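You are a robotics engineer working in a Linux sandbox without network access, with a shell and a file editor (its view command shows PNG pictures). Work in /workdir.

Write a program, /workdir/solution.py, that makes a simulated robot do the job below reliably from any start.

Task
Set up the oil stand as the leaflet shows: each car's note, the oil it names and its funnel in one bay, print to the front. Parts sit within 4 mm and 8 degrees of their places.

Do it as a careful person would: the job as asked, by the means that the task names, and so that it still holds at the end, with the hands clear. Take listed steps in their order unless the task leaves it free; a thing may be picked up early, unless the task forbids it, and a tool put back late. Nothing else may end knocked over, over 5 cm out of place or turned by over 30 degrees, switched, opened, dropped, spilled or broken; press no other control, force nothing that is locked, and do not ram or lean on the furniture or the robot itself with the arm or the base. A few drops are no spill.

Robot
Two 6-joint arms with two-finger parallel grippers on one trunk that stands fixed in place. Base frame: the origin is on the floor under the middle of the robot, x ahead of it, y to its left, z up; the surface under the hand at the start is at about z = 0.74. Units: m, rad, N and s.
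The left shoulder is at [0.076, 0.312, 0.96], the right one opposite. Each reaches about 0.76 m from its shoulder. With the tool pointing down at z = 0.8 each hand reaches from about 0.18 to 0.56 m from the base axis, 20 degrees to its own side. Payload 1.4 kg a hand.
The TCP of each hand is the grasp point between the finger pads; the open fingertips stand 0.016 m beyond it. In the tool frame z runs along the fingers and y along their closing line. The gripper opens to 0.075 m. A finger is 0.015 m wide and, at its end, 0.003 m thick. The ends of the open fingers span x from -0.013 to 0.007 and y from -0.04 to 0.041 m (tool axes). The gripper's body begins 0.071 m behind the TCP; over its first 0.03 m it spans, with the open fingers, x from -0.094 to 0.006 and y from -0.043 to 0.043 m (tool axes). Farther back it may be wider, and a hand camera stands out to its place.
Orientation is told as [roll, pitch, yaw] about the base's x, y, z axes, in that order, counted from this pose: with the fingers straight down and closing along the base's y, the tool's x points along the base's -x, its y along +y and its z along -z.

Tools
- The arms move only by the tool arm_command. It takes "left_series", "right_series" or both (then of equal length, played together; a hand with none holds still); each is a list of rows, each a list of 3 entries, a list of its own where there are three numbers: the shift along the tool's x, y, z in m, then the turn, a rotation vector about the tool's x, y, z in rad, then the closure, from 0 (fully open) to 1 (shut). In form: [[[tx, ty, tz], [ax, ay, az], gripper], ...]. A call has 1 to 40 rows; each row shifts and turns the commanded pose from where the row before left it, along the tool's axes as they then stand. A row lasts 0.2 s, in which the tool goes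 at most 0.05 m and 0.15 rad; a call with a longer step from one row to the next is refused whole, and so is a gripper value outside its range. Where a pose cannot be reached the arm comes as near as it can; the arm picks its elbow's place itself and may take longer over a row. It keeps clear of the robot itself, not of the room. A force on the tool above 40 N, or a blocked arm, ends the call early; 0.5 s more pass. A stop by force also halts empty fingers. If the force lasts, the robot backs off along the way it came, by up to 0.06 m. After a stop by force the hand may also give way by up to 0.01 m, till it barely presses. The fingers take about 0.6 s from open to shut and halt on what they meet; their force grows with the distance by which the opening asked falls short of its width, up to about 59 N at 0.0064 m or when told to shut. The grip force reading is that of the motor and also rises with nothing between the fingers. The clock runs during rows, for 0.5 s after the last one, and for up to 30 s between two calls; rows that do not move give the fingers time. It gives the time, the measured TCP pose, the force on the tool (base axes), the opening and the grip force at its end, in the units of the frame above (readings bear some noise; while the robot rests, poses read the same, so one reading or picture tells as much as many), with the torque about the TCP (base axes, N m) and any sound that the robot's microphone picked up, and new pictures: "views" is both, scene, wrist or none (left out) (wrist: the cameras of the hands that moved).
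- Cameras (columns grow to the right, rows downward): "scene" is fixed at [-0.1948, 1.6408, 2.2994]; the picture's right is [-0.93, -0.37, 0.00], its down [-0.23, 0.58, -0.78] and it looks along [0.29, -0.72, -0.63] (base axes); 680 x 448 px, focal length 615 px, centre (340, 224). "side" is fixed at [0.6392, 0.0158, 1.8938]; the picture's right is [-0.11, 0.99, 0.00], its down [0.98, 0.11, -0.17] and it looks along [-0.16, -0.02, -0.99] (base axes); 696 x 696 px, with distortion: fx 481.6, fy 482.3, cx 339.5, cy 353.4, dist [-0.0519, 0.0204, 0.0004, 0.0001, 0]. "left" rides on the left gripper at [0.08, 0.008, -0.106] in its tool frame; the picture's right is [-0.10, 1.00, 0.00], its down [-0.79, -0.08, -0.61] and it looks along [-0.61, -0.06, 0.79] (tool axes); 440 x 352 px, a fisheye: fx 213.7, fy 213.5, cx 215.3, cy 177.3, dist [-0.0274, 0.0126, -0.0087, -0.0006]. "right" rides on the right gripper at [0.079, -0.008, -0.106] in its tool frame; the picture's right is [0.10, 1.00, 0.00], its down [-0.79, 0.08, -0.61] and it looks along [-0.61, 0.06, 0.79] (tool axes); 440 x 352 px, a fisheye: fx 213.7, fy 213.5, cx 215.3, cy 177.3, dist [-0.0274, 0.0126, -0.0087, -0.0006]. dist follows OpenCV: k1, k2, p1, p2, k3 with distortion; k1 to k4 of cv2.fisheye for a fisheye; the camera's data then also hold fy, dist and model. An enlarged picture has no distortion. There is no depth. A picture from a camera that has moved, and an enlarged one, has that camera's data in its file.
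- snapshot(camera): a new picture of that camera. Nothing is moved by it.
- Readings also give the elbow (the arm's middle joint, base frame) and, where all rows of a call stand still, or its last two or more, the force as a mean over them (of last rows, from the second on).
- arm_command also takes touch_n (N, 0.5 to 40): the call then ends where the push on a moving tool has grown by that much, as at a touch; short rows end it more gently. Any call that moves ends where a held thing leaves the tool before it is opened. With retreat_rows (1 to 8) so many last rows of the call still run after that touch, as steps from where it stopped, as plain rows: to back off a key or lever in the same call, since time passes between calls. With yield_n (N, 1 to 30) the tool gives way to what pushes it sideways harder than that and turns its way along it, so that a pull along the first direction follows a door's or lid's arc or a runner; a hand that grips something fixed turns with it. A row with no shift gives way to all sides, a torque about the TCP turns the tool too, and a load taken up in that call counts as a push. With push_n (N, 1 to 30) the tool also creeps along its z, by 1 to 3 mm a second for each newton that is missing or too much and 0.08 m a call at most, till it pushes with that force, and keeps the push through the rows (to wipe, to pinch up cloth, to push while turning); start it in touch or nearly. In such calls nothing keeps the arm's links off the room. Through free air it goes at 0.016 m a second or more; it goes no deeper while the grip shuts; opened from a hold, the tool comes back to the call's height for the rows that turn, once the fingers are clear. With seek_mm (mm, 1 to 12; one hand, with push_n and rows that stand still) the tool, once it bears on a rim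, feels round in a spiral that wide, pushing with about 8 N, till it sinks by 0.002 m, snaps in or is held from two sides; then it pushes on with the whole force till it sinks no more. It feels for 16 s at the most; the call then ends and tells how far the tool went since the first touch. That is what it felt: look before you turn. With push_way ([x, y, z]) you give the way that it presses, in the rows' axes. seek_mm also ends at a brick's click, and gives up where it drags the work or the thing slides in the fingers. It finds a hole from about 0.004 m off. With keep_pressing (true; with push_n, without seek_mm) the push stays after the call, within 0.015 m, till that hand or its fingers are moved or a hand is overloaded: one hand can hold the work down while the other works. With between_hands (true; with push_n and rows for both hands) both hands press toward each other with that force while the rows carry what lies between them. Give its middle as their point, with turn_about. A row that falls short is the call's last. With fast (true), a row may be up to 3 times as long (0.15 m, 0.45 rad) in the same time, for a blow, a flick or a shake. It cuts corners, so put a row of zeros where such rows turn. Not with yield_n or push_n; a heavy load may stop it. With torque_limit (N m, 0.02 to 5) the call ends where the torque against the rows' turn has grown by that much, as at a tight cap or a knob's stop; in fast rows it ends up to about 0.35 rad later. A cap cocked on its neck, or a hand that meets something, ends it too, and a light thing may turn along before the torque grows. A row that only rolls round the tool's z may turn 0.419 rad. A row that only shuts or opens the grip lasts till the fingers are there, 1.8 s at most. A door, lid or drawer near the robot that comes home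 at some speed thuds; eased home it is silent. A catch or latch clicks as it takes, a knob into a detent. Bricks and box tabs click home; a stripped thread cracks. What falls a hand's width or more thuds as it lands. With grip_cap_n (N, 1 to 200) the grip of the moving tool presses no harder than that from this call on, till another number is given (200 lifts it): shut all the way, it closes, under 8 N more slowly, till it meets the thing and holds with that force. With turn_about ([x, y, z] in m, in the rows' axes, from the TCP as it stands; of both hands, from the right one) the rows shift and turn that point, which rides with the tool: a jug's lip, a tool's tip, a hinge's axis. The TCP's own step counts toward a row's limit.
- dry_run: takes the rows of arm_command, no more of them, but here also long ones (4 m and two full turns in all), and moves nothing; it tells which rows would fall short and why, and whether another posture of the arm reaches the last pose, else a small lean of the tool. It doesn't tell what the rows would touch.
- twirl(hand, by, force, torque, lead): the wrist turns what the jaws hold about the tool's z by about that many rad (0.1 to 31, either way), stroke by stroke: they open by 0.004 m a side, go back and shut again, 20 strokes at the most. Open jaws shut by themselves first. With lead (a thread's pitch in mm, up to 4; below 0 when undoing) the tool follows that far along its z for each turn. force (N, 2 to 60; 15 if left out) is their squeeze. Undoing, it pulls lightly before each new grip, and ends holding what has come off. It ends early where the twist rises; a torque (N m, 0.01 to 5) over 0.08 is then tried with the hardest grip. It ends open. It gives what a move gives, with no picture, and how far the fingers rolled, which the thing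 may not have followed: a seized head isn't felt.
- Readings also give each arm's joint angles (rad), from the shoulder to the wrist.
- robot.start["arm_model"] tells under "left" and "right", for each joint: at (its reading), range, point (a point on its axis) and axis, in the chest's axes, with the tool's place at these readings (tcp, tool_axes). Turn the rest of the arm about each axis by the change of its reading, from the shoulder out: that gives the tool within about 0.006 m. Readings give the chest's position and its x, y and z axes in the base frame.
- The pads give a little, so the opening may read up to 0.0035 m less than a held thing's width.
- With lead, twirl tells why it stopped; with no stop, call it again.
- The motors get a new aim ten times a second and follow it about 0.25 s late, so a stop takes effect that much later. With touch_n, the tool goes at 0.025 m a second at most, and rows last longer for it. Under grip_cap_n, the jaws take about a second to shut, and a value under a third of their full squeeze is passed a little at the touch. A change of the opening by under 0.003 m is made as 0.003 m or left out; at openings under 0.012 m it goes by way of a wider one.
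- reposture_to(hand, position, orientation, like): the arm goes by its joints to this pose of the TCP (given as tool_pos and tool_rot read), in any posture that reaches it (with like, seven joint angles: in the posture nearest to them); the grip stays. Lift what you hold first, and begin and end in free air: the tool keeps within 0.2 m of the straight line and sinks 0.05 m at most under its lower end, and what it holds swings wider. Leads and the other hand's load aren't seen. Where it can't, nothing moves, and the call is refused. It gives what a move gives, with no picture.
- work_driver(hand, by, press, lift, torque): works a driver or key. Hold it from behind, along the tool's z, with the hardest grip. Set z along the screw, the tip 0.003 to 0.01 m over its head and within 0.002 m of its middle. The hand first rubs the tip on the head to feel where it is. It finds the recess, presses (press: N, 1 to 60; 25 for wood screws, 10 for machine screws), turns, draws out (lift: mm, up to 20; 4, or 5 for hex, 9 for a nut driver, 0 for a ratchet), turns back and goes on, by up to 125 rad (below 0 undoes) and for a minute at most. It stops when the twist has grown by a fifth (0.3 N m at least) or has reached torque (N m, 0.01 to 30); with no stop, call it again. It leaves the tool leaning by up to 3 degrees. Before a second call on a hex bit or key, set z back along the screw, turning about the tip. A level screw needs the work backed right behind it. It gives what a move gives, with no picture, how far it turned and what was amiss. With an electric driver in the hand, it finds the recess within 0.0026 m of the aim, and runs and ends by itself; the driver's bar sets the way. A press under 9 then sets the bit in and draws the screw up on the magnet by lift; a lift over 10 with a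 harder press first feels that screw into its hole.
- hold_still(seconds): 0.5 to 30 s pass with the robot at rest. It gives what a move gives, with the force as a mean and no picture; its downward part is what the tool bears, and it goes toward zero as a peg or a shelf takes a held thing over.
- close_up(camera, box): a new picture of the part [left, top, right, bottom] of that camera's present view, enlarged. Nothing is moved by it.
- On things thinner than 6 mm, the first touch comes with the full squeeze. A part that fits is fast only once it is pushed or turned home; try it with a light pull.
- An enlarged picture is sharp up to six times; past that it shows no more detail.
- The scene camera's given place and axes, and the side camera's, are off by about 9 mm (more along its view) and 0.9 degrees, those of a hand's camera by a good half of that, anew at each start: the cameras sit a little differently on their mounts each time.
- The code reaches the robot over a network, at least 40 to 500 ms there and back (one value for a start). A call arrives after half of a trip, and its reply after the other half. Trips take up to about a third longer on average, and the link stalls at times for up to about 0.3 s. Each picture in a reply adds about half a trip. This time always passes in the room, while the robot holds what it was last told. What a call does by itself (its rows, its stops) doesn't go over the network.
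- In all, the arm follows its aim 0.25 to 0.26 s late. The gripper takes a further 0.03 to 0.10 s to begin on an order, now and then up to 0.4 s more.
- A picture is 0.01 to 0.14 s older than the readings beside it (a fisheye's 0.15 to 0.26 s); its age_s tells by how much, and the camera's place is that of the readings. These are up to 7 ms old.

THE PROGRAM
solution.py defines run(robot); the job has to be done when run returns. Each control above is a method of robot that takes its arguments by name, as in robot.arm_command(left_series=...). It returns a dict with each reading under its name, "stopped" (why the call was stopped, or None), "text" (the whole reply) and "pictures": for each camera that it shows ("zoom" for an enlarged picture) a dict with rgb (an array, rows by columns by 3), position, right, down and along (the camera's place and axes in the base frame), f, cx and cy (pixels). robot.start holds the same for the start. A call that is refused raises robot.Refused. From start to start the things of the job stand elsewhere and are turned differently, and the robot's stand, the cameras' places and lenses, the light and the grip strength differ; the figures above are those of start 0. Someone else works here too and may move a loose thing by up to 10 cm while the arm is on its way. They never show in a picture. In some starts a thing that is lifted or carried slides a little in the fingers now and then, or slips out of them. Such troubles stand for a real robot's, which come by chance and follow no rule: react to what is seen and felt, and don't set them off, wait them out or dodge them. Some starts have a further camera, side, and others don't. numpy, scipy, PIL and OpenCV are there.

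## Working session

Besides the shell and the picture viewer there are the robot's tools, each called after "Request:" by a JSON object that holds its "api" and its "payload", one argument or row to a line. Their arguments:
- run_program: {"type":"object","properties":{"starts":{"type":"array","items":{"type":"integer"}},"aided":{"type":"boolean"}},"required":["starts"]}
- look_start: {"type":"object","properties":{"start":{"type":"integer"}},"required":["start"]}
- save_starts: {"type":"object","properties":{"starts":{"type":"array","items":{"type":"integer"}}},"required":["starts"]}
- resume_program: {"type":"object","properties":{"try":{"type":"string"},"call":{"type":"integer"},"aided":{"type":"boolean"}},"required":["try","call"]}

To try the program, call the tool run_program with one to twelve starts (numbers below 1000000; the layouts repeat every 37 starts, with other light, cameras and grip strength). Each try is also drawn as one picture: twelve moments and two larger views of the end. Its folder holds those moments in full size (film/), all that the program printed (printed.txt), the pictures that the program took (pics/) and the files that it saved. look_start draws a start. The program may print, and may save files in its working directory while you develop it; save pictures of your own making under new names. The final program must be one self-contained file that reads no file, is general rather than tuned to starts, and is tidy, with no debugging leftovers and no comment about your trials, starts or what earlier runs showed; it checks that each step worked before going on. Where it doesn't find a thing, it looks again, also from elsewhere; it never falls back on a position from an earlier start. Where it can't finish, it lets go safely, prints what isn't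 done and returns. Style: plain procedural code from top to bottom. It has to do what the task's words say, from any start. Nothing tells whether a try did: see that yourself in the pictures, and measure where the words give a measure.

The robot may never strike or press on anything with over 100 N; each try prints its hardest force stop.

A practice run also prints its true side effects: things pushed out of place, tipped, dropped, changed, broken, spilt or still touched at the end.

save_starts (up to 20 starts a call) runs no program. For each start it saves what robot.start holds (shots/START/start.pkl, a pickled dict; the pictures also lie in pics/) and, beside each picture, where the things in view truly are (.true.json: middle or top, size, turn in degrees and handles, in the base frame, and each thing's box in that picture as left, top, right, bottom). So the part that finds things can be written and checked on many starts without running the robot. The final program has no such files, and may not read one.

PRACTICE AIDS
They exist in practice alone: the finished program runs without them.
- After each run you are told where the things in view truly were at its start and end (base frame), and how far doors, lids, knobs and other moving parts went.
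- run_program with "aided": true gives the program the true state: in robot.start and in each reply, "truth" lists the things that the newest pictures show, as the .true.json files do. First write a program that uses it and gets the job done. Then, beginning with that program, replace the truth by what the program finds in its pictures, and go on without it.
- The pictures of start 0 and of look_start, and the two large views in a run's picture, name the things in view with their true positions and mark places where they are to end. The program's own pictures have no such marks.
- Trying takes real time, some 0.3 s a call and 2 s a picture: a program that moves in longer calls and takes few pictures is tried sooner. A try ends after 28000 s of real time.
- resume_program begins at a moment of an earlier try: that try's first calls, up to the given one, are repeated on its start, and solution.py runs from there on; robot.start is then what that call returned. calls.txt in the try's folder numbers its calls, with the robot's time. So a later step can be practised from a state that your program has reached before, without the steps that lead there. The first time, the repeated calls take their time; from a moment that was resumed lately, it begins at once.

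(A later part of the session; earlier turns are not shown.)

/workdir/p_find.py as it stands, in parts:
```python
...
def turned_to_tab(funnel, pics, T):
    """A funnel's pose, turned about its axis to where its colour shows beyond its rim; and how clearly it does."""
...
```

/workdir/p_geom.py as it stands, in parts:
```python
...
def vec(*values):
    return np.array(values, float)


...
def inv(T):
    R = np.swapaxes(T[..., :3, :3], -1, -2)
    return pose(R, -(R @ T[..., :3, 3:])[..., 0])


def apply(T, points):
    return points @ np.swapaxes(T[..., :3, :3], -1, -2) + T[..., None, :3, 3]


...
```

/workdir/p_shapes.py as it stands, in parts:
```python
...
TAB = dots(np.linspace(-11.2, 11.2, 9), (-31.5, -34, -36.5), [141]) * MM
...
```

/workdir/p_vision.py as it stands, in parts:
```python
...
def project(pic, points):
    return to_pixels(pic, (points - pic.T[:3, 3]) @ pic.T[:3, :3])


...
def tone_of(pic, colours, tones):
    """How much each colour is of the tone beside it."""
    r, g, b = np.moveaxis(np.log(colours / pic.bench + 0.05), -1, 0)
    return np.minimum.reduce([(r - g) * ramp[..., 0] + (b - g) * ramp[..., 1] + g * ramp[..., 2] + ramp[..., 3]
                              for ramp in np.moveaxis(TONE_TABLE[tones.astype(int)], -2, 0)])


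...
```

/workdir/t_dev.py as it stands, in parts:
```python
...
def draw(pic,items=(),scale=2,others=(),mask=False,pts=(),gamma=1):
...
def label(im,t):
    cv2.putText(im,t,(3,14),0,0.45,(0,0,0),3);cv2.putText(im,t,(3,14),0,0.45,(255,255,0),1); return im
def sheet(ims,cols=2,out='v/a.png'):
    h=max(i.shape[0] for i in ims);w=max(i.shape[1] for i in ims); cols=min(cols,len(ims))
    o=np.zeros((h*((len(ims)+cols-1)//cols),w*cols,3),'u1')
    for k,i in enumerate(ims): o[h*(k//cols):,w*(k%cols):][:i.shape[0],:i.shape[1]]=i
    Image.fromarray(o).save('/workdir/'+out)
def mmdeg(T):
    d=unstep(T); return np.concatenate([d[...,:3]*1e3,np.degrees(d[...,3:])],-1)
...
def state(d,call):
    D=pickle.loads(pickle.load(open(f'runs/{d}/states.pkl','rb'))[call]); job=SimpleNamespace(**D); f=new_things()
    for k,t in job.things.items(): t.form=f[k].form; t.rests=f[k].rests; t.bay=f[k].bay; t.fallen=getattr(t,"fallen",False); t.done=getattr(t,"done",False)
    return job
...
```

```bash
cd /workdir && ./rng 038_start56 155 186 | cut -c1-190; echo ...; ./rng 038_start56 305 550 | cut -c1-190
```

```text
157 651 find orange funnel m 0.52/0.70/82 at [44.6 71.4 103.9] r [-1.2 -0.2 -57.5] true [45.5 75 105.] yaw -148 tilt 3
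160 667 find orange funnel m 0.34/0.58/147 at [44.9 72.3 106.6] r [-4.7 -0.3 -57.5] true [45.5 75 105.] yaw -148 tilt 3
162 678 find orange funnel m 0.46/0.64/246 at [46 74.5 106.6] r [-2.6 -0.3 -57.5] true [45.5 75 105.] yaw -148 tilt 3
PLAN call 162 orange funnel twist w56 cost 0.8 left yaw 45 lean 55 y 6 to [49.5 78 33 0 0 0.]
165 686 pre-grasp orange funnel m 0.83/0.83/110 at [44.7 74.8 104.8] r [-2.5 -0.4 -60.6] true [45.5 75 105.] yaw -148 tilt 3
168 692 gripped orange funnel miss [0.5 -2 1.9] [-0.2 -0.1 -0.1] w 52.9 F [-0.7 0.6 0.8] g 8
170 702 in hand orange funnel m 0.80/0.80/75 at [49 74.3 109.7] r [1.5 0.9 0.2] d [0.1 0.2 -1.1 -1.3 -0.2 1.7] stand 0.00 true [50.5 74 109.] yaw -88 tilt 2
172 706 bottom orange funnel miss [0 0.5 1.9] [0 -0.5 0.1] w 52.9 F [-2.6 1 0.1] g 8
176 712 find orange funnel m 0.78/0.78/106 at [48.5 71.6 106.2] r [-0.4 0.4 -1.] true [49.5 73 105.] yaw -88 tilt 1
178 722 find orange funnel m 0.68/0.76/159 at [50.2 73 105.5] r [-0.7 1 2.5] true [49.5 73 105.] yaw -88 tilt 1
180 726 find orange funnel m 0.56/0.68/210 at [50.2 72.9 105.5] r [-0.7 1.1 2.3] true [49.5 73 105.] yaw -88 tilt 1
183 739 find orange funnel m 0.69/0.73/309 at [50.3 72.9 105.4] r [-0.7 1.2 2.3] true [49.5 73 105.] yaw -88 tilt 1
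186 751 find orange funnel m 0.72/0.73/383 at [50.2 73 105.4] r [-0.8 0.9 2.4] true [49.5 73 105.] yaw -88 tilt 1
PLAN call 186 blue funnel set w56 cost 2.8 right yaw 120 lean 85 y 10 to [49.5 0 33 0 0 -60.]
...
307 1084 find green funnel m 0.67/0.67/97 at [50.5 -84 104.7] r [-0.2 -0 1.1] true [49.5 -83 105.] yaw -89 tilt 1
309 1090 find green funnel m 0.52/0.71/150 at [50.9 -83.2 104.3] r [-0.4 -0.1 1.1] true [49.5 -83 105.] yaw -89 tilt 1
315 1120 find orange funnel m 0.60/0.74/215 at [50.1 73.4 105.3] r [1 1.1 3.9] true [49.5 73 105.] yaw -86 tilt 1
315 1120 find blue funnel m 0.48/0.75/213 at [50 -5.5 105.5] r [-2.2 1 1.3] true [49.5 -6 105.] yaw -89 tilt 2
315 1120 find green funnel m 0.67/0.81/185 at [50.2 -83.6 105.] r [-0.3 0.6 1.2] true [49.5 -83 105.] yaw -89 tilt 1
PLAN call 315 orange funnel twist w56 cost 2.8 left yaw -105 lean 45 y -7 to [49.5 78 33 0 0 28.4]
319 1136 pre-grasp orange funnel m 0.73/0.73/95 at [51.8 81.2 105.2] r [-0 -1.4 141.4] true [49.5 73 105.] yaw -86 tilt 1
322 1142 gripped orange funnel miss [-0.4 1.9 -1.2] [-0.1 0.3 -0.] w 62.2 F [-0.3 0.3 0.3] g 9
SETBACK call 322 the fingers missed the orange funnel
327 1148 find orange funnel m 0.70/0.70/95 at [51.3 79.6 105.8] r [-4.1 3.2 141.4] true [50.5 72 105.] yaw -82 tilt 5
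329 1155 find orange funnel m 0.53/0.59/151 at [53.7 80.8 105.1] r [-2.9 4.8 135.4] true [50.5 72 105.] yaw -82 tilt 5
331 1160 find orange funnel m 0.58/0.62/255 at [53.9 81 105.] r [-3.1 4.9 135.3] true [50.5 72 105.] yaw -82 tilt 5
PLAN call 331 orange funnel twist w56 cost 3.6 left yaw -130 lean 45 y -5 to [49.5 78 33 0 0 55.8]
334 1171 pre-grasp orange funnel m 0.66/0.66/107 at [49.7 80.9 105.] r [-3.5 4.9 169.6] true [50.5 72 105.] yaw -82 tilt 5
338 1178 gripped orange funnel miss [1.2 -1.7 -0.2] [-0.3 -0.1 -0.2] w 62.2 F [-0.4 0.5 0.] g 8
SETBACK call 338 the fingers missed the orange funnel
343 1185 find orange funnel m 0.70/0.70/105 at [49.4 80.5 106.5] r [-7.1 3 171.5] true [51.5 72 105.] yaw -85 tilt 5
345 1194 find orange funnel m 0.61/0.61/158 at [51.8 82.2 105.8] r [-5.4 4.7 165.8] true [51.5 72 105.] yaw -85 tilt 5
347 1198 find orange funnel m 0.51/0.54/224 at [52.1 81.9 105.6] r [-5.1 4.3 167.1] true [51.5 72 105.] yaw -85 tilt 5
PLAN call 347 orange funnel twist w56 cost 0.3 left yaw -60 lean 35 y -5 to [49.5 78 33 0 0 0.]
350 1211 pre-grasp orange funnel m 0.62/0.64/107 at [54.9 78.3 105.4] r [-5.7 -0.9 100.1] true [51.5 72 105.] yaw -85 tilt 5
MOVED 353 small orange funnel [50.5 73 105.] -84.0 at 352 -> [48.5 73 105.] -78.0 9
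354 1220 gripped orange funnel miss [4.6 -1.6 3.1] [-0.6 -0.7 -0.1] w 53.3 F [1.4 -0.7 1.9] g 10
357 1234 in hand orange funnel m 0.74/0.77/60 at [50.8 76.1 105.1] r [3.3 -3.9 2.1] d [-0.5 -0.5 0.9 -6.3 0.6 1.8] stand 0.73 true [46.5 80 105.] yaw 179 tilt 5
359 1240 watched orange funnel m 0.67/0.67/151 at [50.4 75.6 104.8] r [4.1 -3.5 -5.2] d [-1.4 -0.5 1.8 -2.2 1.4 7.8] stand 0.73 true [46.5 80 104.] yaw 179 tilt 5
361 1245 bottom orange funnel miss [-0.8 -0.5 -0.5] [0 -0.1 -0.1] w 53.3 F [-2.7 0.8 0.3] g 9
366 1252 find orange funnel m 0.65/0.65/203 at [49.6 73.1 106.7] r [-4 -2.1 -0.2] true [45.5 77 105.] yaw 180 tilt 5
PLAN call 366 orange funnel twist w56 cost 1.1 left yaw 45 lean 50 y 6 to [49.5 78 33 0 0 0.]
370 1265 pre-grasp orange funnel m 0.83/0.83/107 at [44.2 79.4 106.2] r [-2 -4.8 -91.8] true [45.5 77 105.] yaw 180 tilt 5
373 1270 gripped orange funnel miss [1.4 -0.1 1.3] [-0.1 -0.1 0.2] w 52.2 F [0.5 0.5 0.4] g 10
376 1284 in hand orange funnel m 0.81/0.81/75 at [48.3 69.4 106.9] r [-3.2 0.4 -0.6] d [1.1 -0.1 1.6 1.9 2 -2.3] stand 0.00 true [49.5 71 107.] yaw -92 tilt 5
378 1291 watched orange funnel m 0.75/0.75/147 at [48.6 70 107.1] r [-3.6 0.8 -0.6] d [0.1 0 2.6 1.9 2.6 -2.2] stand 0.00 true [49.5 71 107.] yaw -92 tilt 5
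380 1296 bottom orange funnel miss [0.5 0.8 1.3] [0.3 0.2 -0.1] w 52.2 F [-1.5 -2.4 2.5] g 10
385 1303 find orange funnel m 0.70/0.70/216 at [48.8 72.3 105.1] r [-0.1 0.3 2.9] true [49.5 73 105.] yaw -92 tilt 1
388 1315 find orange funnel m 0.70/0.70/266 at [49.8 73.5 104.5] r [-0.7 1.4 -3.7] true [49.5 73 105.] yaw -92 tilt 1
391 1328 find orange funnel m 0.66/0.67/327 at [49.2 73.1 104.9] r [-0.6 1.1 -1.7] true [49.5 73 105.] yaw -92 tilt 1
396 1351 find orange funnel m 0.62/0.74/191 at [49.6 73.2 105.8] r [-0.3 0.8 -3.2] true [49.5 73 105.] yaw -92 tilt 1
396 1351 find blue funnel m 0.50/0.73/173 at [50.4 -5 105.5] r [-1.1 -0.7 2.9] true [50.5 -5 105.] yaw -88 tilt 1
396 1351 find green funnel m 0.83/0.83/137 at [50 -82.7 105.8] r [-0.3 -0.1 2.5] true [50.5 -83 105.] yaw -87 tilt 1
398 1356 find green funnel m 0.71/0.80/186 at [50.6 -83.2 104.9] r [-0.3 -0.1 2.8] true [50.5 -83 105.] yaw -87 tilt 1
PLAN call 398 orange funnel twist w56 cost 0.7 left yaw -75 lean 45 y -7 to [49.5 78 33 0 0 0.]
402 1375 pre-grasp orange funnel m 0.68/0.68/95 at [53.2 79 105.8] r [-0.1 0.3 115.1] true [49.5 73 105.] yaw -92 tilt 1
405 1381 gripped orange funnel miss [0.3 1 -1.2] [-0.2 0.3 0.] w 52.5 F [1.2 -0.7 0.6] g 7
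408 1397 in hand orange funnel m 0.79/0.79/53 at [50.3 76.1 107.8] r [2.4 -0.6 0.2] d [-0.6 -0.2 0.9 -1 1.8 1.1] stand 0.63 true [46.5 80 107.] yaw 151 tilt 2
410 1400 bottom orange funnel miss [-0.6 -2 1.2] [0 -0.2 0.1] w 52.5 F [0.2 1.7 4.] g 8
414 1405 find orange funnel m 0.87/0.88/67 at [49.3 75.7 106.1] r [-0.9 -0.6 0.1] true [45.5 80 105.] yaw 151 tilt 0
416 1410 find orange funnel m 0.49/0.54/124 at [49.5 73.5 105.6] r [0.8 -0.6 -0.2] true [45.5 80 105.] yaw 151 tilt 0
418 1416 find orange funnel m 0.50/0.54/204 at [49.8 72.7 105.4] r [0.9 -0.6 3.9] true [45.5 80 105.] yaw 151 tilt 0
PLAN call 418 orange funnel twist w56 cost 0.5 left yaw -70 lean 40 y -6 to [49.5 78 33 0 0 0.]
421 1430 pre-grasp orange funnel m 0.63/0.70/95 at [54.1 79 105.2] r [0.2 -0.9 99.9] true [45.5 80 105.] yaw 151 tilt 0
MOVED 423 small orange funnel [45.5 80 105.] 151.0 at 422 -> [45.5 79 105.] 137.0 5
424 1436 gripped orange funnel miss [0.5 2.7 2.6] [0.3 -0.1 -0.1] w 53.3 F [-1.7 1.1 -0.1] g 8
427 1449 in hand orange funnel m 0.71/0.71/47 at [50.7 67.6 101.1] r [-3.7 1.5 2.3] d [5.9 -0.3 3.6 0.9 -2 -3.7] stand 0.63 true [52.5 81 104.] yaw 40 tilt 2
429 1458 watched orange funnel m 0.64/0.64/143 at [50.1 73.1 103.4] r [0 1.2 -0.1] d [4.6 -0.6 0.8 1.2 1.4 -0.8] stand 0.63 true [52.5 81 104.] yaw 40 tilt 2
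431 1462 bottom orange funnel miss [1.3 0.7 -0.1] [-0.3 -0.2 0.1] w 53.3 F [0.7 -0.1 1.6] g 7
436 1470 find orange funnel m 0.56/0.58/173 at [50.1 72.1 105.6] r [-4.2 -2.2 -0.7] true [53.5 80 105.] yaw 44 tilt 5
PLAN call 436 orange funnel twist w56 cost 1.8 left yaw -85 lean 60 y -9 to [49.5 78 33 0 0 0.]
440 1489 pre-grasp orange funnel m 0.79/0.79/90 at [52.4 77.7 104.8] r [-4.6 3.8 133.5] true [53.5 80 105.] yaw 44 tilt 5
443 1496 gripped orange funnel miss [-1.5 -0.4 -1.9] [0.1 0.5 0.1] w 53.6 F [-0.9 -0.4 0.6] g 9
447 1518 in hand orange funnel m 0.70/0.70/41 at [48.2 75.8 107.2] r [2.2 0.9 -0.1] d [-1.4 -0.2 -1.1 0.1 2.4 -0.1] stand 0.67 true [48.5 74 107.] yaw -90 tilt 5
449 1522 bottom orange funnel miss [0.1 -0.4 0.8] [0 -0.1 -0.2] w 53.6 F [-2.2 0.3 0.] g 9
453 1528 find orange funnel m 0.85/0.85/53 at [49.6 75.3 105.8] r [-2.6 -1.2 -3.3] true [49.5 73 105.] yaw -90 tilt 2
455 1537 find orange funnel m 0.62/0.69/91 at [50.7 72.7 104.5] r [1.6 -1.4 1.1] true [49.5 73 105.] yaw -90 tilt 2
457 1542 find orange funnel m 0.59/0.66/151 at [49.3 73.5 104.2] r [3.3 0.7 -0.8] true [49.5 73 105.] yaw -90 tilt 2
459 1551 find orange funnel m 0.64/0.71/264 at [50.1 73.2 104.6] r [2.3 -0.3 -0.8] true [49.5 73 105.] yaw -90 tilt 2
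461 1557 find orange funnel m 0.58/0.69/315 at [50.1 73.2 104.7] r [2.3 -0.2 -1.2] true [49.5 73 105.] yaw -90 tilt 2
463 1563 find orange funnel m 0.64/0.69/436 at [50.1 73.4 105.1] r [2.2 -0.2 -0.6] true [49.5 73 105.] yaw -90 tilt 2
PLAN call 463 orange funnel twist w56 cost 2.7 left yaw 65 lean 45 y 6 to [49.5 78 33 0 0 -27.8]
466 1576 pre-grasp orange funnel m 0.65/0.65/72 at [46.1 83.9 105.4] r [1.7 1.4 -138.4] true [49.5 73 105.] yaw -90 tilt 2
472 1588 gripped orange funnel miss [0.3 -0.9 -2.8] [0.1 0.3 0.3] w 52.9 F [-0.5 -0.7 0.9] g 6
475 1604 in hand orange funnel m 0.69/0.69/87 at [46.2 71.2 108.6] r [-2.1 0.3 -27.7] d [-2 -0.1 0.5 0.7 1.8 -0.8] stand 0.71 true [54.5 79 107.] yaw 20 tilt 4
477 1607 bottom orange funnel miss [0.3 0.6 2.2] [-0.2 0.1 0.] w 52.9 F [-0.9 0.1 1.1] g 6
481 1612 find orange funnel m 0.65/0.65/107 at [44.9 71.7 105.4] r [-1.1 0.2 -32.9] true [53.5 79 104.] yaw 21 tilt 3
483 1622 find orange funnel m 0.48/0.59/160 at [47 72.8 105.4] r [-2.5 1.5 -27.9] true [53.5 79 104.] yaw 21 tilt 3
485 1626 find orange funnel m 0.49/0.57/224 at [47.2 72.8 105.2] r [-2.4 1.4 -27.8] true [53.5 79 104.] yaw 21 tilt 3
PLAN call 485 orange funnel twist w56 cost 0.6 left yaw -75 lean 45 y -7 to [49.5 78 33 0 0 0.]
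488 1640 pre-grasp orange funnel m 0.84/0.84/96 at [52.9 79.2 104.8] r [-0.1 1.8 112.3] true [53.5 79 104.] yaw 21 tilt 3
491 1646 gripped orange funnel miss [-1 -0.6 -3.5] [0 0.4 -0.3] w 52.2 F [3.1 -1.9 2.3] g 8
494 1661 in hand orange funnel m 0.86/0.86/58 at [49.4 73 111.8] r [0.9 0.7 0.1] d [-1.4 -0.3 1.4 0.4 0.8 -0.5] stand 0.63 true [49.5 72 111.] yaw -90 tilt 1
496 1664 bottom orange funnel miss [-0.4 -1 1.4] [0.1 -0 -0.2] w 52.2 F [0.1 1 0.4] g 10
500 1670 find orange funnel m 0.95/0.95/66 at [48.9 74.1 105.3] r [-0.6 0.2 0.3] true [49.5 73 105.] yaw -91 tilt 1
502 1679 find orange funnel m 0.74/0.79/122 at [49 73.1 105.1] r [-0.2 0.4 0.5] true [49.5 73 105.] yaw -91 tilt 1
505 1693 find orange funnel m 0.65/0.77/197 at [49.2 72.5 104.8] r [-0.2 0.3 0.5] true [49.5 73 105.] yaw -91 tilt 1
PLAN call 505 orange funnel twist w56 cost 0.3 left yaw -60 lean 35 y -5 to [49.5 78 33 0 0 0.]
508 1705 pre-grasp orange funnel m 0.73/0.73/105 at [54.4 76.7 104.9] r [0.8 0.3 77.1] true [49.5 73 105.] yaw -91 tilt 1
MOVED 513 small orange funnel [47.5 74 105.] -89.0 at 512 -> [48.5 75 107.] -85.0 11
513 1718 gripped orange funnel miss [-0.3 10 0.1] [1.5 0.8 0.6] w 6.7 F [-2 2.5 3.] g 18
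SETBACK call 513 the fingers missed the orange funnel
518 1726 find orange funnel m 0.84/0.84/94 at [52.5 77.8 105.9] r [4.1 -3.1 78.4] true [48.5 74 105.] yaw -91 tilt 4
520 1732 find orange funnel m 0.51/0.61/158 at [53.9 78.3 104.6] r [4.2 -2.8 79.] true [48.5 74 105.] yaw -91 tilt 4
525 1749 find orange funnel m 0.66/0.77/221 at [48.3 74 106.2] r [4.4 1 -2.8] true [48.5 74 105.] yaw -91 tilt 4
528 1764 find orange funnel m 0.57/0.70/286 at [48.5 74.1 105.8] r [4.5 1 -2.2] true [48.5 74 105.] yaw -91 tilt 4
528 1764 find blue funnel m 0.65/0.84/214 at [50.4 -5 104.7] r [0.4 -1.1 8.4] true [50.5 -5 104.] yaw -81 tilt 1
528 1764 find green funnel m 0.79/0.87/164 at [50.7 -83.8 104.2] r [0.2 -0.5 6.3] true [50.5 -83 104.] yaw -81 tilt 1
531 1784 find green funnel m 0.70/0.82/217 at [50.2 -83.5 104.4] r [-0.2 -0.8 7.4] true [50.5 -83 104.] yaw -81 tilt 1
PLAN call 531 orange funnel twist w56 cost 4.5 left yaw -135 lean 35 y -4 to [49.5 78 33 0 0 69.2]
535 1803 pre-grasp orange funnel m 0.70/0.70/112 at [49.2 83 106.8] r [1.3 -6.4 153.1] true [48.5 74 105.] yaw -91 tilt 4
540 1813 gripped orange funnel miss [1.6 0.9 1.7] [-0.1 -0 -0.2] w 64.0 F [0.1 0.9 -0.3] g 6
SETBACK call 540 the fingers missed the orange funnel
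545 1819 find orange funnel m 0.68/0.68/108 at [49.8 81.6 106.] r [0.1 0.2 152.9] true [48.5 73 105.] yaw -92 tilt 1
547 1827 find orange funnel m 0.56/0.57/160 at [50.3 82.1 105.5] r [0.6 0.5 157.] true [48.5 73 105.] yaw -92 tilt 1
549 1832 find orange funnel m 0.51/0.56/219 at [51 82.4 105.1] r [0.9 0.7 158.3] true [48.5 73 105.] yaw -92 tilt 1
PLAN call 549 blue funnel twist w56 cost 0.4 left yaw -50 lean 40 y -5 to [49.5 0 33 0 0 0.]
```

```bash
cd /workdir && ./rng 038_start66 196 268 | cut -c1-190; cat t15.py
```

```text
198 542 find blue funnel m 0.76/0.86/100 at [49.5 -5.1 104.8] r [-0.3 0.2 -0.5] true [49.5 -5 105.] yaw -92 tilt 1
PLAN call 198 green funnel set w56 cost 1.5 right yaw -110 lean -70 y 11 to [49.5 -78 33 0 0 30.]
202 569 pre-grasp green funnel m 0.62/0.65/108 at [-85.8 -234.2 20.7] r [21.8 105.8 -125.8] true [-85.5 -232 20.] yaw 147 tilt 81
205 574 gripped green funnel miss [-1.5 1 -1.6] [0.2 0.3 -0.2] w 52.6 F [1.2 0.3 0.2] g 10
209 590 in hand green funnel m 0.47/0.73/55 at [53.2 -82.4 211.8] r [-0.2 -0.5 21.7] d [-1.8 0 1.4 -7.5 0.1 3.1] stand 0.00 true [51.5 -81 212.] yaw -68 tilt 1
213 601 hover green funnel miss [-38.1 -8.2 1.3] [-0.2 0 -0.] w 52.6 F [0.6 -0.2 0.8] g 11
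214 601 in hand green funnel m 0.48/0.70/55 at [15 -91.2 201.9] r [-0.2 -0.1 30.3] d [0.3 -0.1 -0 0.5 -0.1 -0.] stand 0.00 true [15.5 -91 202.] yaw -60 tilt 1
217 609 hover green funnel miss [-23.2 -5.3 1.2] [0 0.1 -0.1] w 52.6 F [4.3 -0.3 0.1] g 10
SETBACK call 217 the right arm does not get the green funnel over its place
222 626 in hand green funnel m 0.61/0.77/54 at [-87.2 -236 40.9] r [21.1 105.7 -126.4] d [0.6 -0.2 -0 -0.3 -0 -0.2] stand 0.00 true [-88.5 -234 42.] yaw 154 tilt 80
224 630 hover green funnel miss [0.2 -0.5 0.3] [0.2 -0.2 -0.1] w 52.6 F [-0.3 -0.4 -0.1] g 10
225 631 in hand green funnel m 0.58/0.76/49 at [-85.3 -234.5 29.6] r [22 106.3 -125.4] d [-0.1 -0.1 0 -0.2 -0.2 0.1] stand 0.00 true [-86.5 -233 30.] yaw 156 tilt 81
226 633 hover green funnel miss [-0.3 0.4 0.9] [-0.3 -0.1 0.] w 52.6 F [0.4 0 -0.5] g 11
227 634 bottom green funnel miss [0.2 0.6 -1.8] [0.1 0.3 -0.] w 52.6 F [-0.3 -1.2 2.4] g 11
228 635 in hand green funnel m 0.51/0.77/44 at [-85.1 -232.9 19.] r [22 106 -125.4] d [-0.8 -0 0.6 0.4 -0.2 -0.] stand 0.00 true [-86.5 -232 20.] yaw 156 tilt 81
232 641 find green funnel m 0.54/0.62/100 at [-84.3 -234.3 20.7] r [20.7 105.6 -125.] true [-84.5 -232 20.] yaw 148 tilt 81
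234 645 find green funnel m 0.59/0.61/231 at [-84.2 -234.1 20.7] r [20.2 105.5 -124.7] true [-84.5 -232 20.] yaw 148 tilt 81
236 650 find green funnel m 0.57/0.61/352 at [-84.6 -233.3 20.7] r [20.6 105.5 -125.] true [-84.5 -232 20.] yaw 148 tilt 81
PLAN call 236 green funnel set w56 cost 2.4 right yaw -80 lean -70 y 12 to [49.5 -78 33 0 0 0.]
239 666 pre-grasp green funnel m 0.62/0.69/104 at [-83.6 -233.9 20.9] r [16.5 108.1 -127.7] true [-84.5 -232 20.] yaw 148 tilt 81
242 672 gripped green funnel miss [1 2 -0.6] [0.3 -0.2 0.2] w 52.6 F [-0.1 1.5 0.2] g 10
246 690 in hand green funnel m 0.53/0.73/54 at [51.6 -82.1 213.7] r [0.3 -0.8 -0.8] d [-1.4 -0 2 -0.8 0.1 -0.2] stand 0.23 true [49.5 -80 213.] yaw -92 tilt 1
250 698 hover green funnel miss [-0.6 0 1.9] [0.1 -0.1 -0.1] w 52.6 F [-0.1 1.2 0.4] g 10
251 699 in hand green funnel m 0.54/0.77/56 at [48.9 -82.7 201.6] r [0.3 0.1 -0.5] d [-0.3 0.2 0.1 -0.3 0.2 0.3] stand 0.00 true [48.5 -83 202.] yaw -92 tilt 0
252 701 hover green funnel miss [-0.3 0 -1.2] [-0 0.1 0.2] w 52.6 F [-0.6 1.6 0.8] g 10
253 703 down 1 green funnel miss [0.2 -0.1 74.] [-0 0.1 -0.] w 52.6 F [-0.3 -0.4 -0.4] g 10
254 706 bottom green funnel miss [0.8 -0.1 0.6] [0.3 -0 -0.2] w 52.6 F [-0.2 0.1 0.4] g 10
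255 707 in hand green funnel m 0.45/0.72/36 at [49.4 -83.7 104.2] r [-0.5 0.1 -1.1] d [0.1 -0.2 -0.5 -0.6 -0.7 0.6] stand 0.58 true [49.5 -83 105.] yaw -92 tilt 1
259 713 find green funnel m 0.52/0.61/74 at [49.9 -85.5 106.9] r [-0.4 0.2 -0.4] true [49.5 -83 105.] yaw -92 tilt 0
261 717 find green funnel m 0.44/0.58/137 at [52.5 -83.4 104.9] r [-1.3 -3.4 -1.6] true [49.5 -83 105.] yaw -92 tilt 0
267 746 find orange funnel m 0.66/0.75/159 at [49.1 73.7 105.9] r [0.6 -0.6 3.9] true [49.5 74 105.] yaw -88 tilt 1
267 746 find blue funnel m 0.54/0.74/144 at [49.3 -4.8 104.6] r [-0 0.3 -0.1] true [49.5 -5 105.] yaw -92 tilt 1
267 746 find green funnel m 0.62/0.72/65 at [49.4 -83.1 104.7] r [-0.6 -0.1 -0.9] true [49.5 -83 105.] yaw -92 tilt 0
d=sys.argv[1]; ns=[int(x) for x in sys.argv[2:]]
ims=[]
for tag,nm,T,T0,pic,poses,tr in load(d):
    if pic.n not in ns: continue
    job=scene(poses); t=job.things[nm]
    im=draw(pic,[(t.form,T0,(255,0,255)),(t.form,T,(0,255,255))],others=scenery(job,t),scale=1.5)
    ims.append(label(im,f'{pic.n} {tag} {tr}'))
sheet(ims,3)
```

```bash
cd /workdir && ./mk t15.py 038_start56 315 319 350 402 466 508 && cat p_vision.py
```

```text
# ---------------------------------------------------------------- pictures

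TONE_TABLE = np.array([(ramps * 4)[:4] for ramps in RAMPS.values()], np.float32)


def to_pixels(pic, v):
    """Pixels of points given in a hand camera's frame."""
    r = np.maximum(np.hypot(v[..., 0], v[..., 1]), 1e-9)
    angle = np.arctan2(r, v[..., 2])
    a, k = np.minimum(angle, 1.3) ** 2, pic.dist
    scale = angle * (1 + a * (k[0] + a * (k[1] + a * (k[2] + a * k[3])))) / r
    return np.stack([v[..., i] * scale * pic.focal[i] + pic.centre[i] for i in (0, 1)], -1)


def project(pic, points):
    return to_pixels(pic, (points - pic.T[:3, 3]) @ pic.T[:3, :3])


def sample(image, uv):
    flat = uv.reshape(-1, uv.shape[-2], 2).astype(np.float32)
    parts = [cv2.remap(image, flat[i:i + 30000], None, cv2.INTER_LINEAR) for i in range(0, len(flat), 30000)]
    return np.concatenate(parts).reshape(uv.shape[:-1] + image.shape[2:]).astype(np.float32)


def tone_of(pic, colours, tones):
    """How much each colour is of the tone beside it."""
    r, g, b = np.moveaxis(np.log(colours / pic.bench + 0.05), -1, 0)
    return np.minimum.reduce([(r - g) * ramp[..., 0] + (b - g) * ramp[..., 1] + g * ramp[..., 2] + ramp[..., 3]
                              for ramp in np.moveaxis(TONE_TABLE[tones.astype(int)], -2, 0)])


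def new_picture(raw):
    """A picture with its lens. Its `free` pixels are those that show the room."""
    rgb = cv2.GaussianBlur(np.asarray(raw["rgb"], np.uint8), (0, 0), 0.7)
    pic = SimpleNamespace(rgb=rgb, dist=[float(k) for k in raw["dist"]], focal=(raw["f"], raw["fy"]),
                          centre=(raw["cx"] - 0.5, raw["cy"] - 0.5), free=np.zeros(rgb.shape[:2], np.uint8))
    v, u = np.indices(pic.free.shape)
    pic.free[2:-2, 2:-2] = (np.hypot(u - raw["cx"], v - raw["cy"]) < 1.04 * raw["f"])[2:-2, 2:-2]
    return pic


def blot(pic, hulls, brush=7):
    """The picture without what these hulls of points cover."""
    cover = np.zeros_like(pic.free)
    for points in hulls:
        cv2.fillConvexPoly(cover, cv2.convexHull(np.round(project(pic, points)).astype(np.int32)), 1)
    return SimpleNamespace(**{**vars(pic), "free": pic.free * (1 - cv2.dilate(cover, np.ones((brush, brush), np.uint8)))})


def blocked(points, eye, bodies, grow=0.0):
    """Which points lie, seen from the eye, behind one of the bodies (pairs of pose and solids)."""
    hidden = np.zeros(len(points), bool)
    for T, solids in bodies:
        p, e = apply(inv(T), points), apply(inv(T), eye.reshape(-1, 3))
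        ray = unit(e - p) + 1e-12
        start = (p + 0.002 * ray)[:, None] - solids[:, :3]
        half = solids[:, 3:6] + grow
        a, b = (-half - start) / ray[:, None], (half - start) / ray[:, None]
        enter, leave = np.minimum(a, b).max(-1), np.maximum(a, b).min(-1)
        hidden |= ((leave > np.maximum(enter, 0)) & (enter < np.linalg.norm(e - p, axis=1)[:, None])).any(1)
    return hidden


def likeness(pics, tints, poses, others=(), least_share=1.0):
    """For each pose, how well the marks agree with the pictures: up to 1, about 0 for no such thing.

    Marks that no picture shows count as undecided, as far as fewer than the least share of them are shown.
    The other bodies hide in all poses what they hide in the first."""
    scores, weights = [], tints[:, 4]
    for some in np.array_split(poses, 1 + len(poses) * len(tints) // 100000):
        points, (total, seen) = apply(some, tints[:, :3]).astype(np.float32), np.zeros((2, len(some), len(tints)))
        for pic in pics:
            uv = project(pic, points)
            free = sample(pic.free, uv) * ~blocked(points[0], pic.T[:3, 3], others)
            total = total + free * (np.clip(tone_of(pic, sample(pic.rgb, uv), tints[:, 3]), 0, 1) - 0.5)
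            seen = seen + free
        needed = np.maximum(seen, np.clip(len(pics), 1, 2))
        scores.append((total / needed) @ weights / np.maximum((seen / needed) @ np.abs(weights) / np.abs(weights).sum(), least_share))
    return np.concatenate(scores)


def evidence(pics, points, tones, others):
    """How much each point looks like each tone, from -0.5 to 0.5. Glare spoils some views, so the best two count more."""
    votes, seen = [], 0
    for pic in pics:
        uv = project(pic, points)
        free = sample(pic.free, uv) > 0
        free[free] = ~blocked(points[free], pic.T[:3, 3], others)
        votes.append(free * (np.clip(tone_of(pic, sample(pic.rgb, uv), tones[:, None, None]), 0, 1) - 0.5))
        seen = seen + free
    return (sum(votes) / np.maximum(seen, 2) + np.sort(votes, axis=0)[-2:].mean(0)) / 2


def home_in(pics, tints, T, spread, about=None, count=300, others=()):
    """The pose near T, within about `spread` in the frame `about`, where the marks agree best."""
    about = T if about is None else about
    own, mean, root = inv(about) @ T, np.zeros(6), np.eye(6)
    for _ in range(7):
        x = np.vstack([mean, mean + RANDOM.normal(size=(count, 6)) @ root])
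        score = likeness(pics, tints, about @ step(x * spread) @ own, others) - 0.01 * (x ** 2).sum(1)
        best = x[np.argsort(-score)[:24]]
        mean, root = best.mean(0), np.linalg.cholesky(1.3 * np.cov(best.T) + 1e-4 * np.eye(6)).T
    return about @ step(mean * spread) @ own


def seen_edges(pic, form, T, others):
    """The edges of a shape that a picture should show: points, pixels, outward normals, tones."""
    eye = pic.T[:3, 3]
    E = form["edges"]
    view = unit(apply(inv(T), eye[None]) - E[:, :3])
    front, back = (E[:, 9:12] * view).sum(1), (E[:, 12:15] * view).sum(1)
    E = moved(E[(front > 0.2 * (back == 0)) & (back <= 0)], T)
    plane = np.cross(E[:, 3:6], unit(eye - E[:, :3]))
    uv = project(pic, E[:, :3])
    keep = np.linalg.norm(plane, axis=1) > 0.45
    if keep.any():
        keep &= sample(pic.free, uv[None])[0] > 0
    keep[keep] = ~blocked(E[keep, :3], eye, others, 0.0015)
    if form.get("hides_itself"):
        keep[keep] = ~blocked(E[keep, :3], eye, [(T, form["solids"])], -0.0005)
    E, plane, uv = E[keep], plane[keep], uv[keep]
    normal = unit(project(pic, E[:, :3] + 1e-4 * E[:, 3:6]) - uv)[:, ::-1] * (1, -1)
    outward = plane * np.sign((plane * E[:, 6:9]).sum(1))[:, None]
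    normal *= np.sign(((project(pic, E[:, :3] + 1e-4 * outward) - uv) * normal).sum(1))[:, None]
    return E[:, :3], uv, normal, E[:, 15]


def find_edges(pic, uv, normal, tones, reach):
    """Along each normal: how far off the likeliest edge of the right colour is, and how clear it is."""
    t = np.arange(-reach - 2.0, reach + 2.1, 0.5 if reach < 6 else 1.0)
    gap = int(round(1 / (t[1] - t[0])))
    line = uv[:, None] + t[:, None] * normal[:, None]
    side = (normal[:, ::-1] * (1, -1))[:, None]
    colour = sum(sample(pic.rgb, line + s * side) for s in (-1, 0, 1)) / 3
    tone = tone_of(pic, colour, tones[:, None])
    middle = slice(2 * gap, -2 * gap)
    slope = np.linalg.norm(colour[:, 3 * gap:-gap] - colour[:, gap:-3 * gap], axis=-1)
    clear = np.clip(tone[:, :-4 * gap] - tone[:, 4 * gap:], 0, 1) * np.clip((slope - 3) / 12, 0, 1)
    clear *= sample(pic.free, line[:, middle])
    clear[:, 1:-1] *= (slope[:, 1:-1] >= slope[:, 2:]) & (slope[:, 1:-1] >= slope[:, :-2])
    t = t[middle]
    k = 1 + (clear * np.exp(-(t / reach) ** 2))[:, 1:-1].argmax(1)
    rows = np.arange(len(k))
    a, b, c = slope[rows, k - 1], slope[rows, k], slope[rows, k + 1]
    return t[k] + np.clip(0.5 * (a - c) / np.minimum(a - 2 * b + c, -1e-6), -1, 1) / gap, clear[rows, k]


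def fit(pics, form, T, spread, about=None, others=(), reaches=(6, 4, 3, 2, 2)):
    """Lay a shape's edges on those in the pictures. It may move by about `spread` in the frame `about`.

    Gives the pose, the share of its edges that were met, their number, and the information matrix."""
    about = T if about is None else about
    own, x = inv(about) @ T, np.zeros(6)
    for reach in reaches:
        frame, found = about @ step(x * spread), []
        for pic in pics:
            points, uv, normal, tones = seen_edges(pic, form, frame @ own, others)
            if len(points):
                offset, clear = find_edges(pic, uv, normal, tones, reach)
                found.append((pic, apply(inv(frame), points), uv + offset[:, None] * normal, normal, clear))
        if sum(len(f[1]) for f in found) < 8:
            return SimpleNamespace(T=T, met=0.0, count=0, info=np.zeros((6, 6)))
        clear = np.concatenate([f[4] for f in found])
        for width in (1.0, 0.7, 0.5):
            trials = about @ step((x + np.vstack([np.zeros(6), 1e-3 * np.eye(6)])) * spread)
            miss = np.hstack([((project(pic, apply(trials, points)) - goal) * normal).sum(-1)
                              for pic, points, goal, normal, _ in found])
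            J = (miss[1:] - miss[0]).T * 1e3
            weight = clear / (1 + (miss[0] / (width * max(reach - 0.7, 1))) ** 2) ** 2
            weight *= min(1, 80 / max(weight.sum(), 1)) / (0.3 * reach) ** 2
            H = J.T @ (J * weight[:, None])
            x -= np.linalg.solve(H + np.eye(6), J.T @ (weight * miss[0]) + x)
    met = np.minimum(2 * clear, 1) * np.exp(-(miss[0] / 1.2) ** 2)
    return SimpleNamespace(T=about @ step(x * spread) @ own, met=met.mean(), count=len(met), info=H / np.outer(spread, spread))
```

View /workdir/v/a.png

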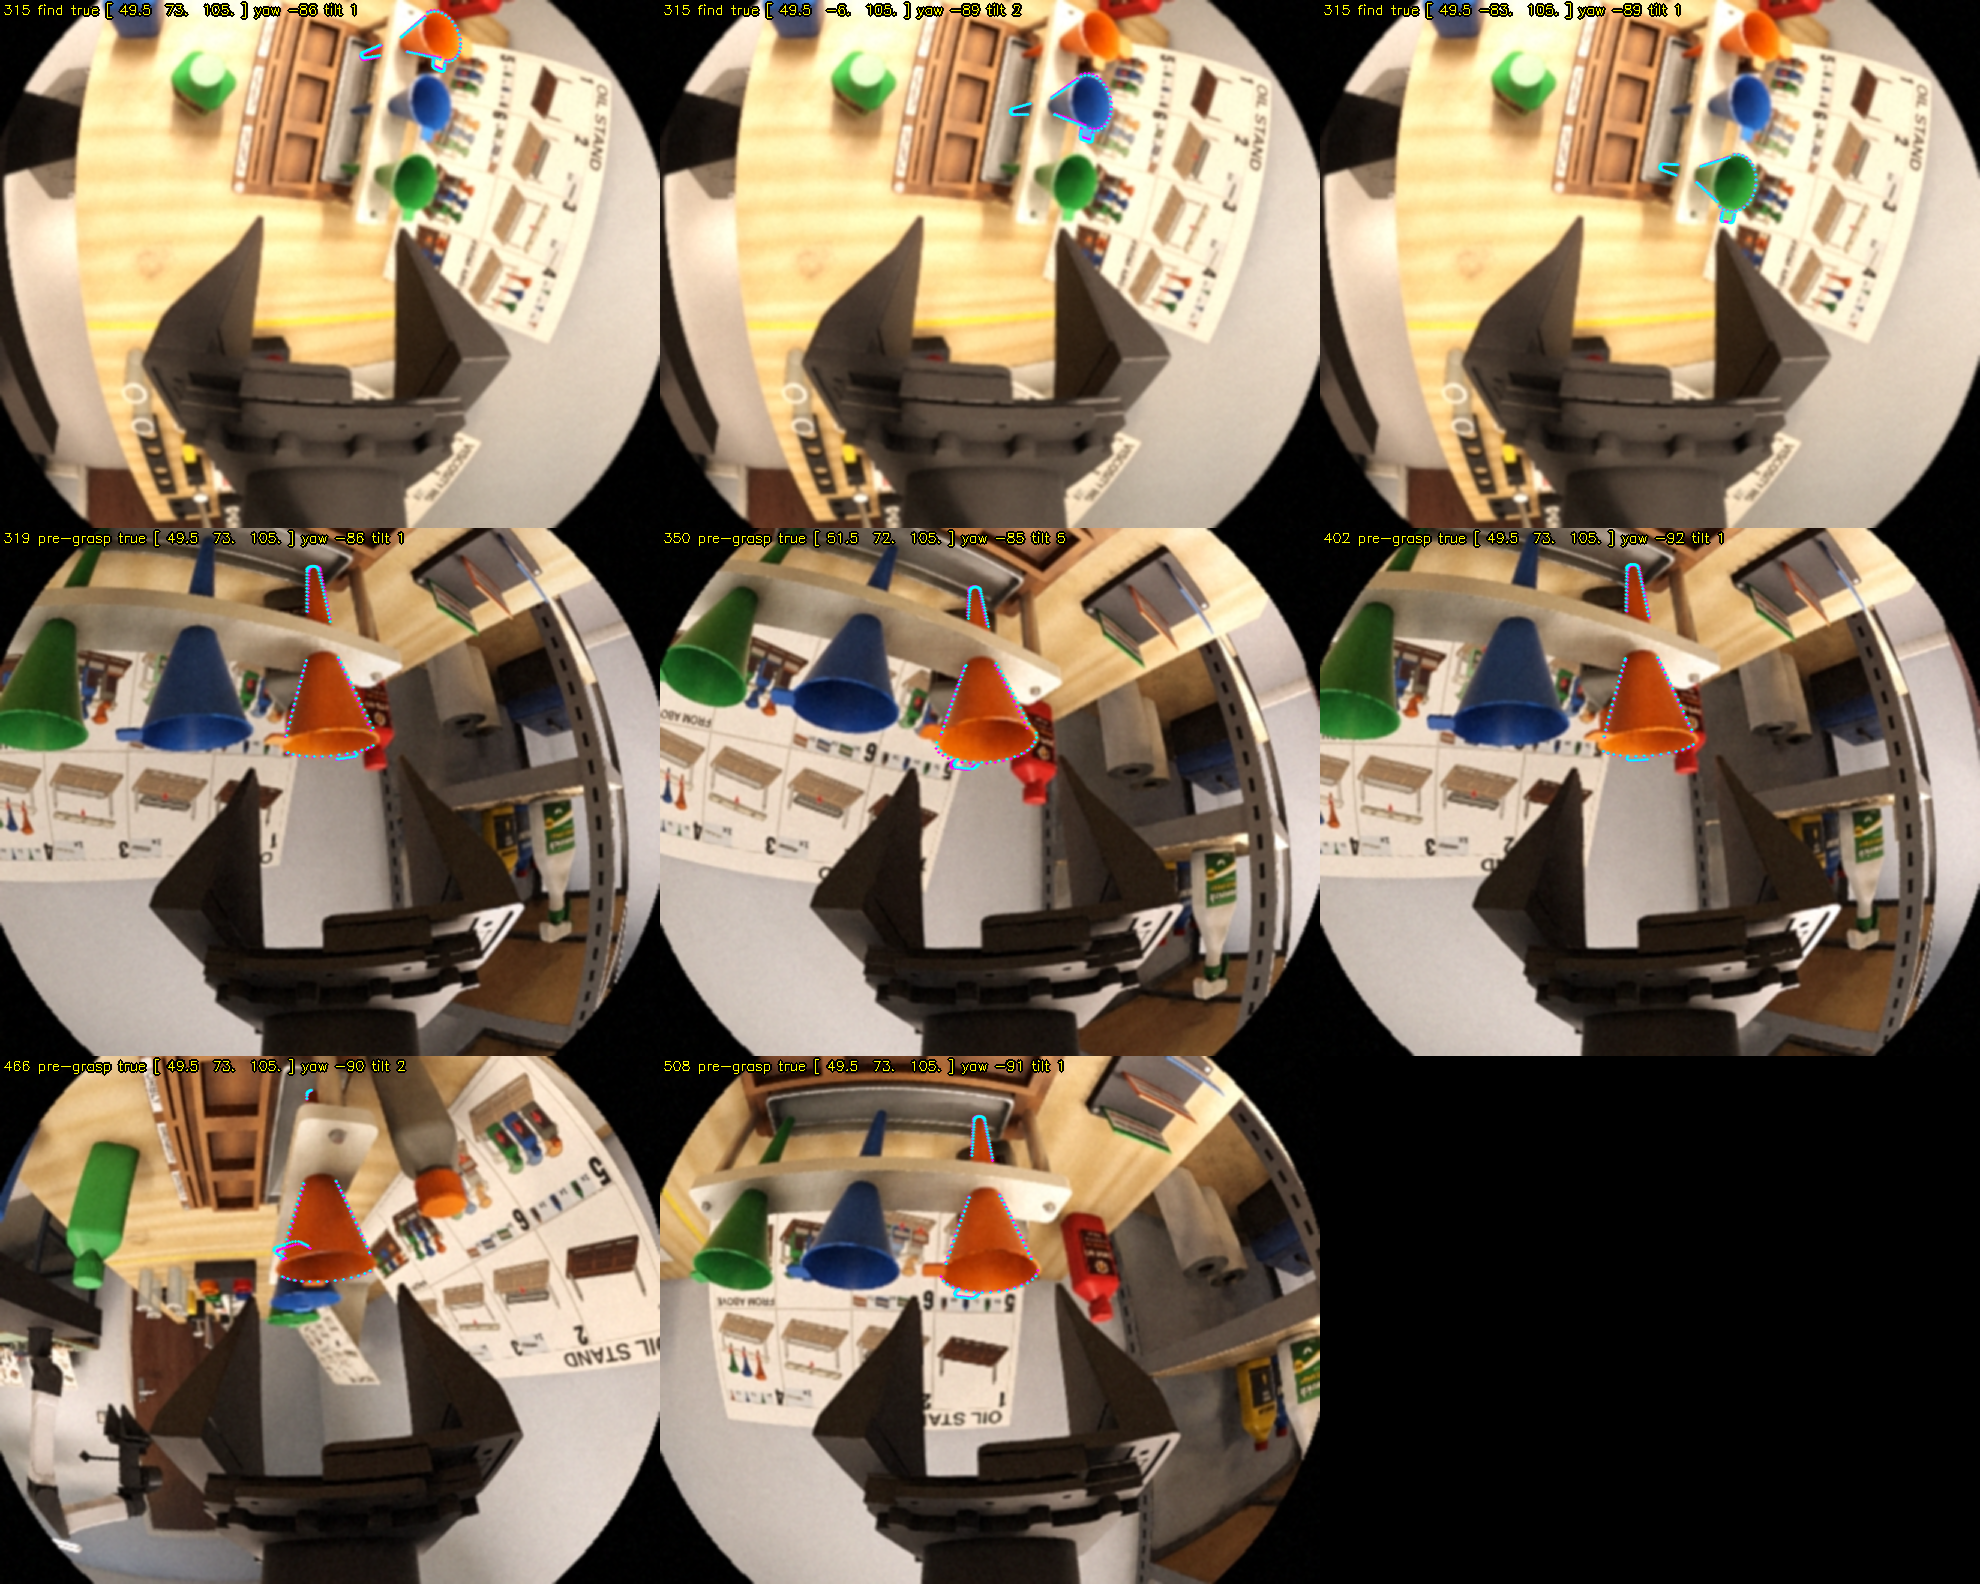

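```bash
cd /workdir && grep -n "TAB\|RAMPS\|FUNNEL\b" p_shapes.py && sed -n '/^RAMPS/,/^$/p' p_shapes.py && sed -n '/^def funnel_shape/,/^def /p' p_shapes.py && cat > t27.py <<'EOF'
ims=[]
for call in (315,398,505,366):
    job=state('038_start56',call); t=job.things['orange funnel']
    for a in job.arms.values():
        pic=a.pic; T=t.goal
        U,c=turned_to_tab(t,[pic],T); print(call,a.hand,pic.n,mmdeg(inv(T)@U)[5],c,'bench',pic.bench)
        uv=project(pic,apply(T,vec(0,0,.14)[None]))[0].astype(int)
        im=draw(pic,scale=4,pts=[(apply(U,TAB),(0,255,255))])
        tone=np.clip(tone_of(pic,pic.rgb.astype('f4'),t.form['marks'][0,3]),0,1)
        tm=cv2.resize((tone*255).astype('u1'),None,fx=4,fy=4); tm=np.dstack([tm]*3)
        x0,y0=np.clip(uv[0]*4-200,0,1760-400),np.clip(uv[1]*4-200,0,1408-400)
        ims+=[label(im[y0:y0+400,x0:x0+400].copy(),f'{call} {a.hand} {pic.n}'),tm[y0:y0+400,x0:x0+400]]
sheet(ims,4)
EOF
./mk t27.py
```

```text
10:RAMPS = {
25:TONES = list(RAMPS)
141:FUNNEL = [disc(0, 4.25), disc(86, 9.65), disc(139, 25.15), disc(142, 27.6)]
142:TAB = dots(np.linspace(-11.2, 11.2, 9), (-31.5, -34, -36.5), [141]) * MM
148:        return [hoop(*disc(z, np.interp(z, *vec(*FUNNEL).T[:2]) + grow), pitch) for z in heights]
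154:    cone, lip = (loft(sections, tone, pitch=4, arc=8) for sections in (FUNNEL[:3], [disc(139, 26.7), FUNNEL[3]]))
RAMPS = {
    "light": [(0, 0, 2.9, 0)],
    "dark": [(0, 0, -2.9, 0)],
    "brown": [(6, 0, 0, -0.15), (0, 0, -2.5, 0.25), (-3, 0, 0, 2.9)],
    "white": [(0, 4.5, 0, -0.1), (0, 0, 2.9, 1), (5, 0, 0, 2.3)],
    "steel": [(0, 4.5, 0, -0.1), (5, 0, 0, 2.3)],
    "green": [(-3.3, -3.3, 0, 0), (-6, 0, 0, 0)],
    "blue": [(-1.7, 1.7, 0, -0.6)],
    "orange": [(0, -5, 0, 0), (8, 0, 3.2, -0.2), (9, 0, 0, 0), (0, 0, 0, 1.6)],
    "vivid": [(3.3, -3.3, 1.65, -0.65), (0, 0, 0, 1.6)],
    "red": [(2.5, 0, 0, -1.3), (0, 2, 0, 1.6)],
    "grey": [(0, 0, -2.2, 0.1), (-6, 0, 0, 1.6), (5, 0, 0, 1.7)],
    "slate": [(0, 5.5, 0, 0.1), (0, 0, -2, 0.1), (5, 0, 0, 1.7)],
    "black": [(0, 0, -1.2, -0.3), (-5, 0, 0, 2)],
}
TONES = list(RAMPS)

def funnel_shape(tone):
    """Its frame lies in the tip, z points to the mouth, the tab to -y."""
    def hoops(heights, grow, pitch):
        return [hoop(*disc(z, np.interp(z, *vec(*FUNNEL).T[:2]) + grow), pitch) for z in heights]
    solids = [solid(0, 0, low, *disc(high, r)) for low, high, r in
              ((0, 40, 6.5), (40, 88, 10), (88, 106, 15), (106, 124, 21), (124, 142, 28))]
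    tints = [marks(tone, 1, *hoops((6, 25, 45, 65, 85), -4, 30), *hoops((105, 122, 137), -5, 16)),
             marks(tone, -1, *hoops((5, 35, 65, 90, 115, 138), 9, 30), [(0, 0, -10)] * 3, hoop(*disc(156, 20), 30))]
    tab = loft([(140.2, 7, 7, 2), (142, 7, 7, 2)], tone, (0, -31.1), 1.5, 2)
    cone, lip = (loft(sections, tone, pitch=4, arc=8) for sections in (FUNNEL[:3], [disc(139, 26.7), FUNNEL[3]]))
    edges = [cone[cone[:, 2] < 0.138], lip[lip[:, 2] > 0.141], tab[tab[:, 1] < -0.029]]
    return shape(solids + [solid(0, -32, 139, 142, 7, 6)], edges, tints)


def bottle_shape(tone, cap):
315 left 312 136.5 0.4230587151195519 bench [232. 191. 131.]
315 right 315 73.50000000000001 0.27942445381308084 bench [254. 228. 159.]
398 left 393 114.00000000000001 0.3795779502887461 bench [238. 199. 143.]
398 right 398 -178.50000000000003 0.14666781773113274 bench [253. 214. 152.]
505 left 505 75.00000000000001 0.35490064924349035 bench [221. 186. 133.]
505 right 436 81.00000000000001 0.1438984724739369 bench [238. 192. 131.]
366 left 365 -97.50000000000001 0.3143347185245969 bench [199. 161. 105.]
366 right 366 -99.00000000000004 0.1892869283947691 bench [237. 192. 128.]
```

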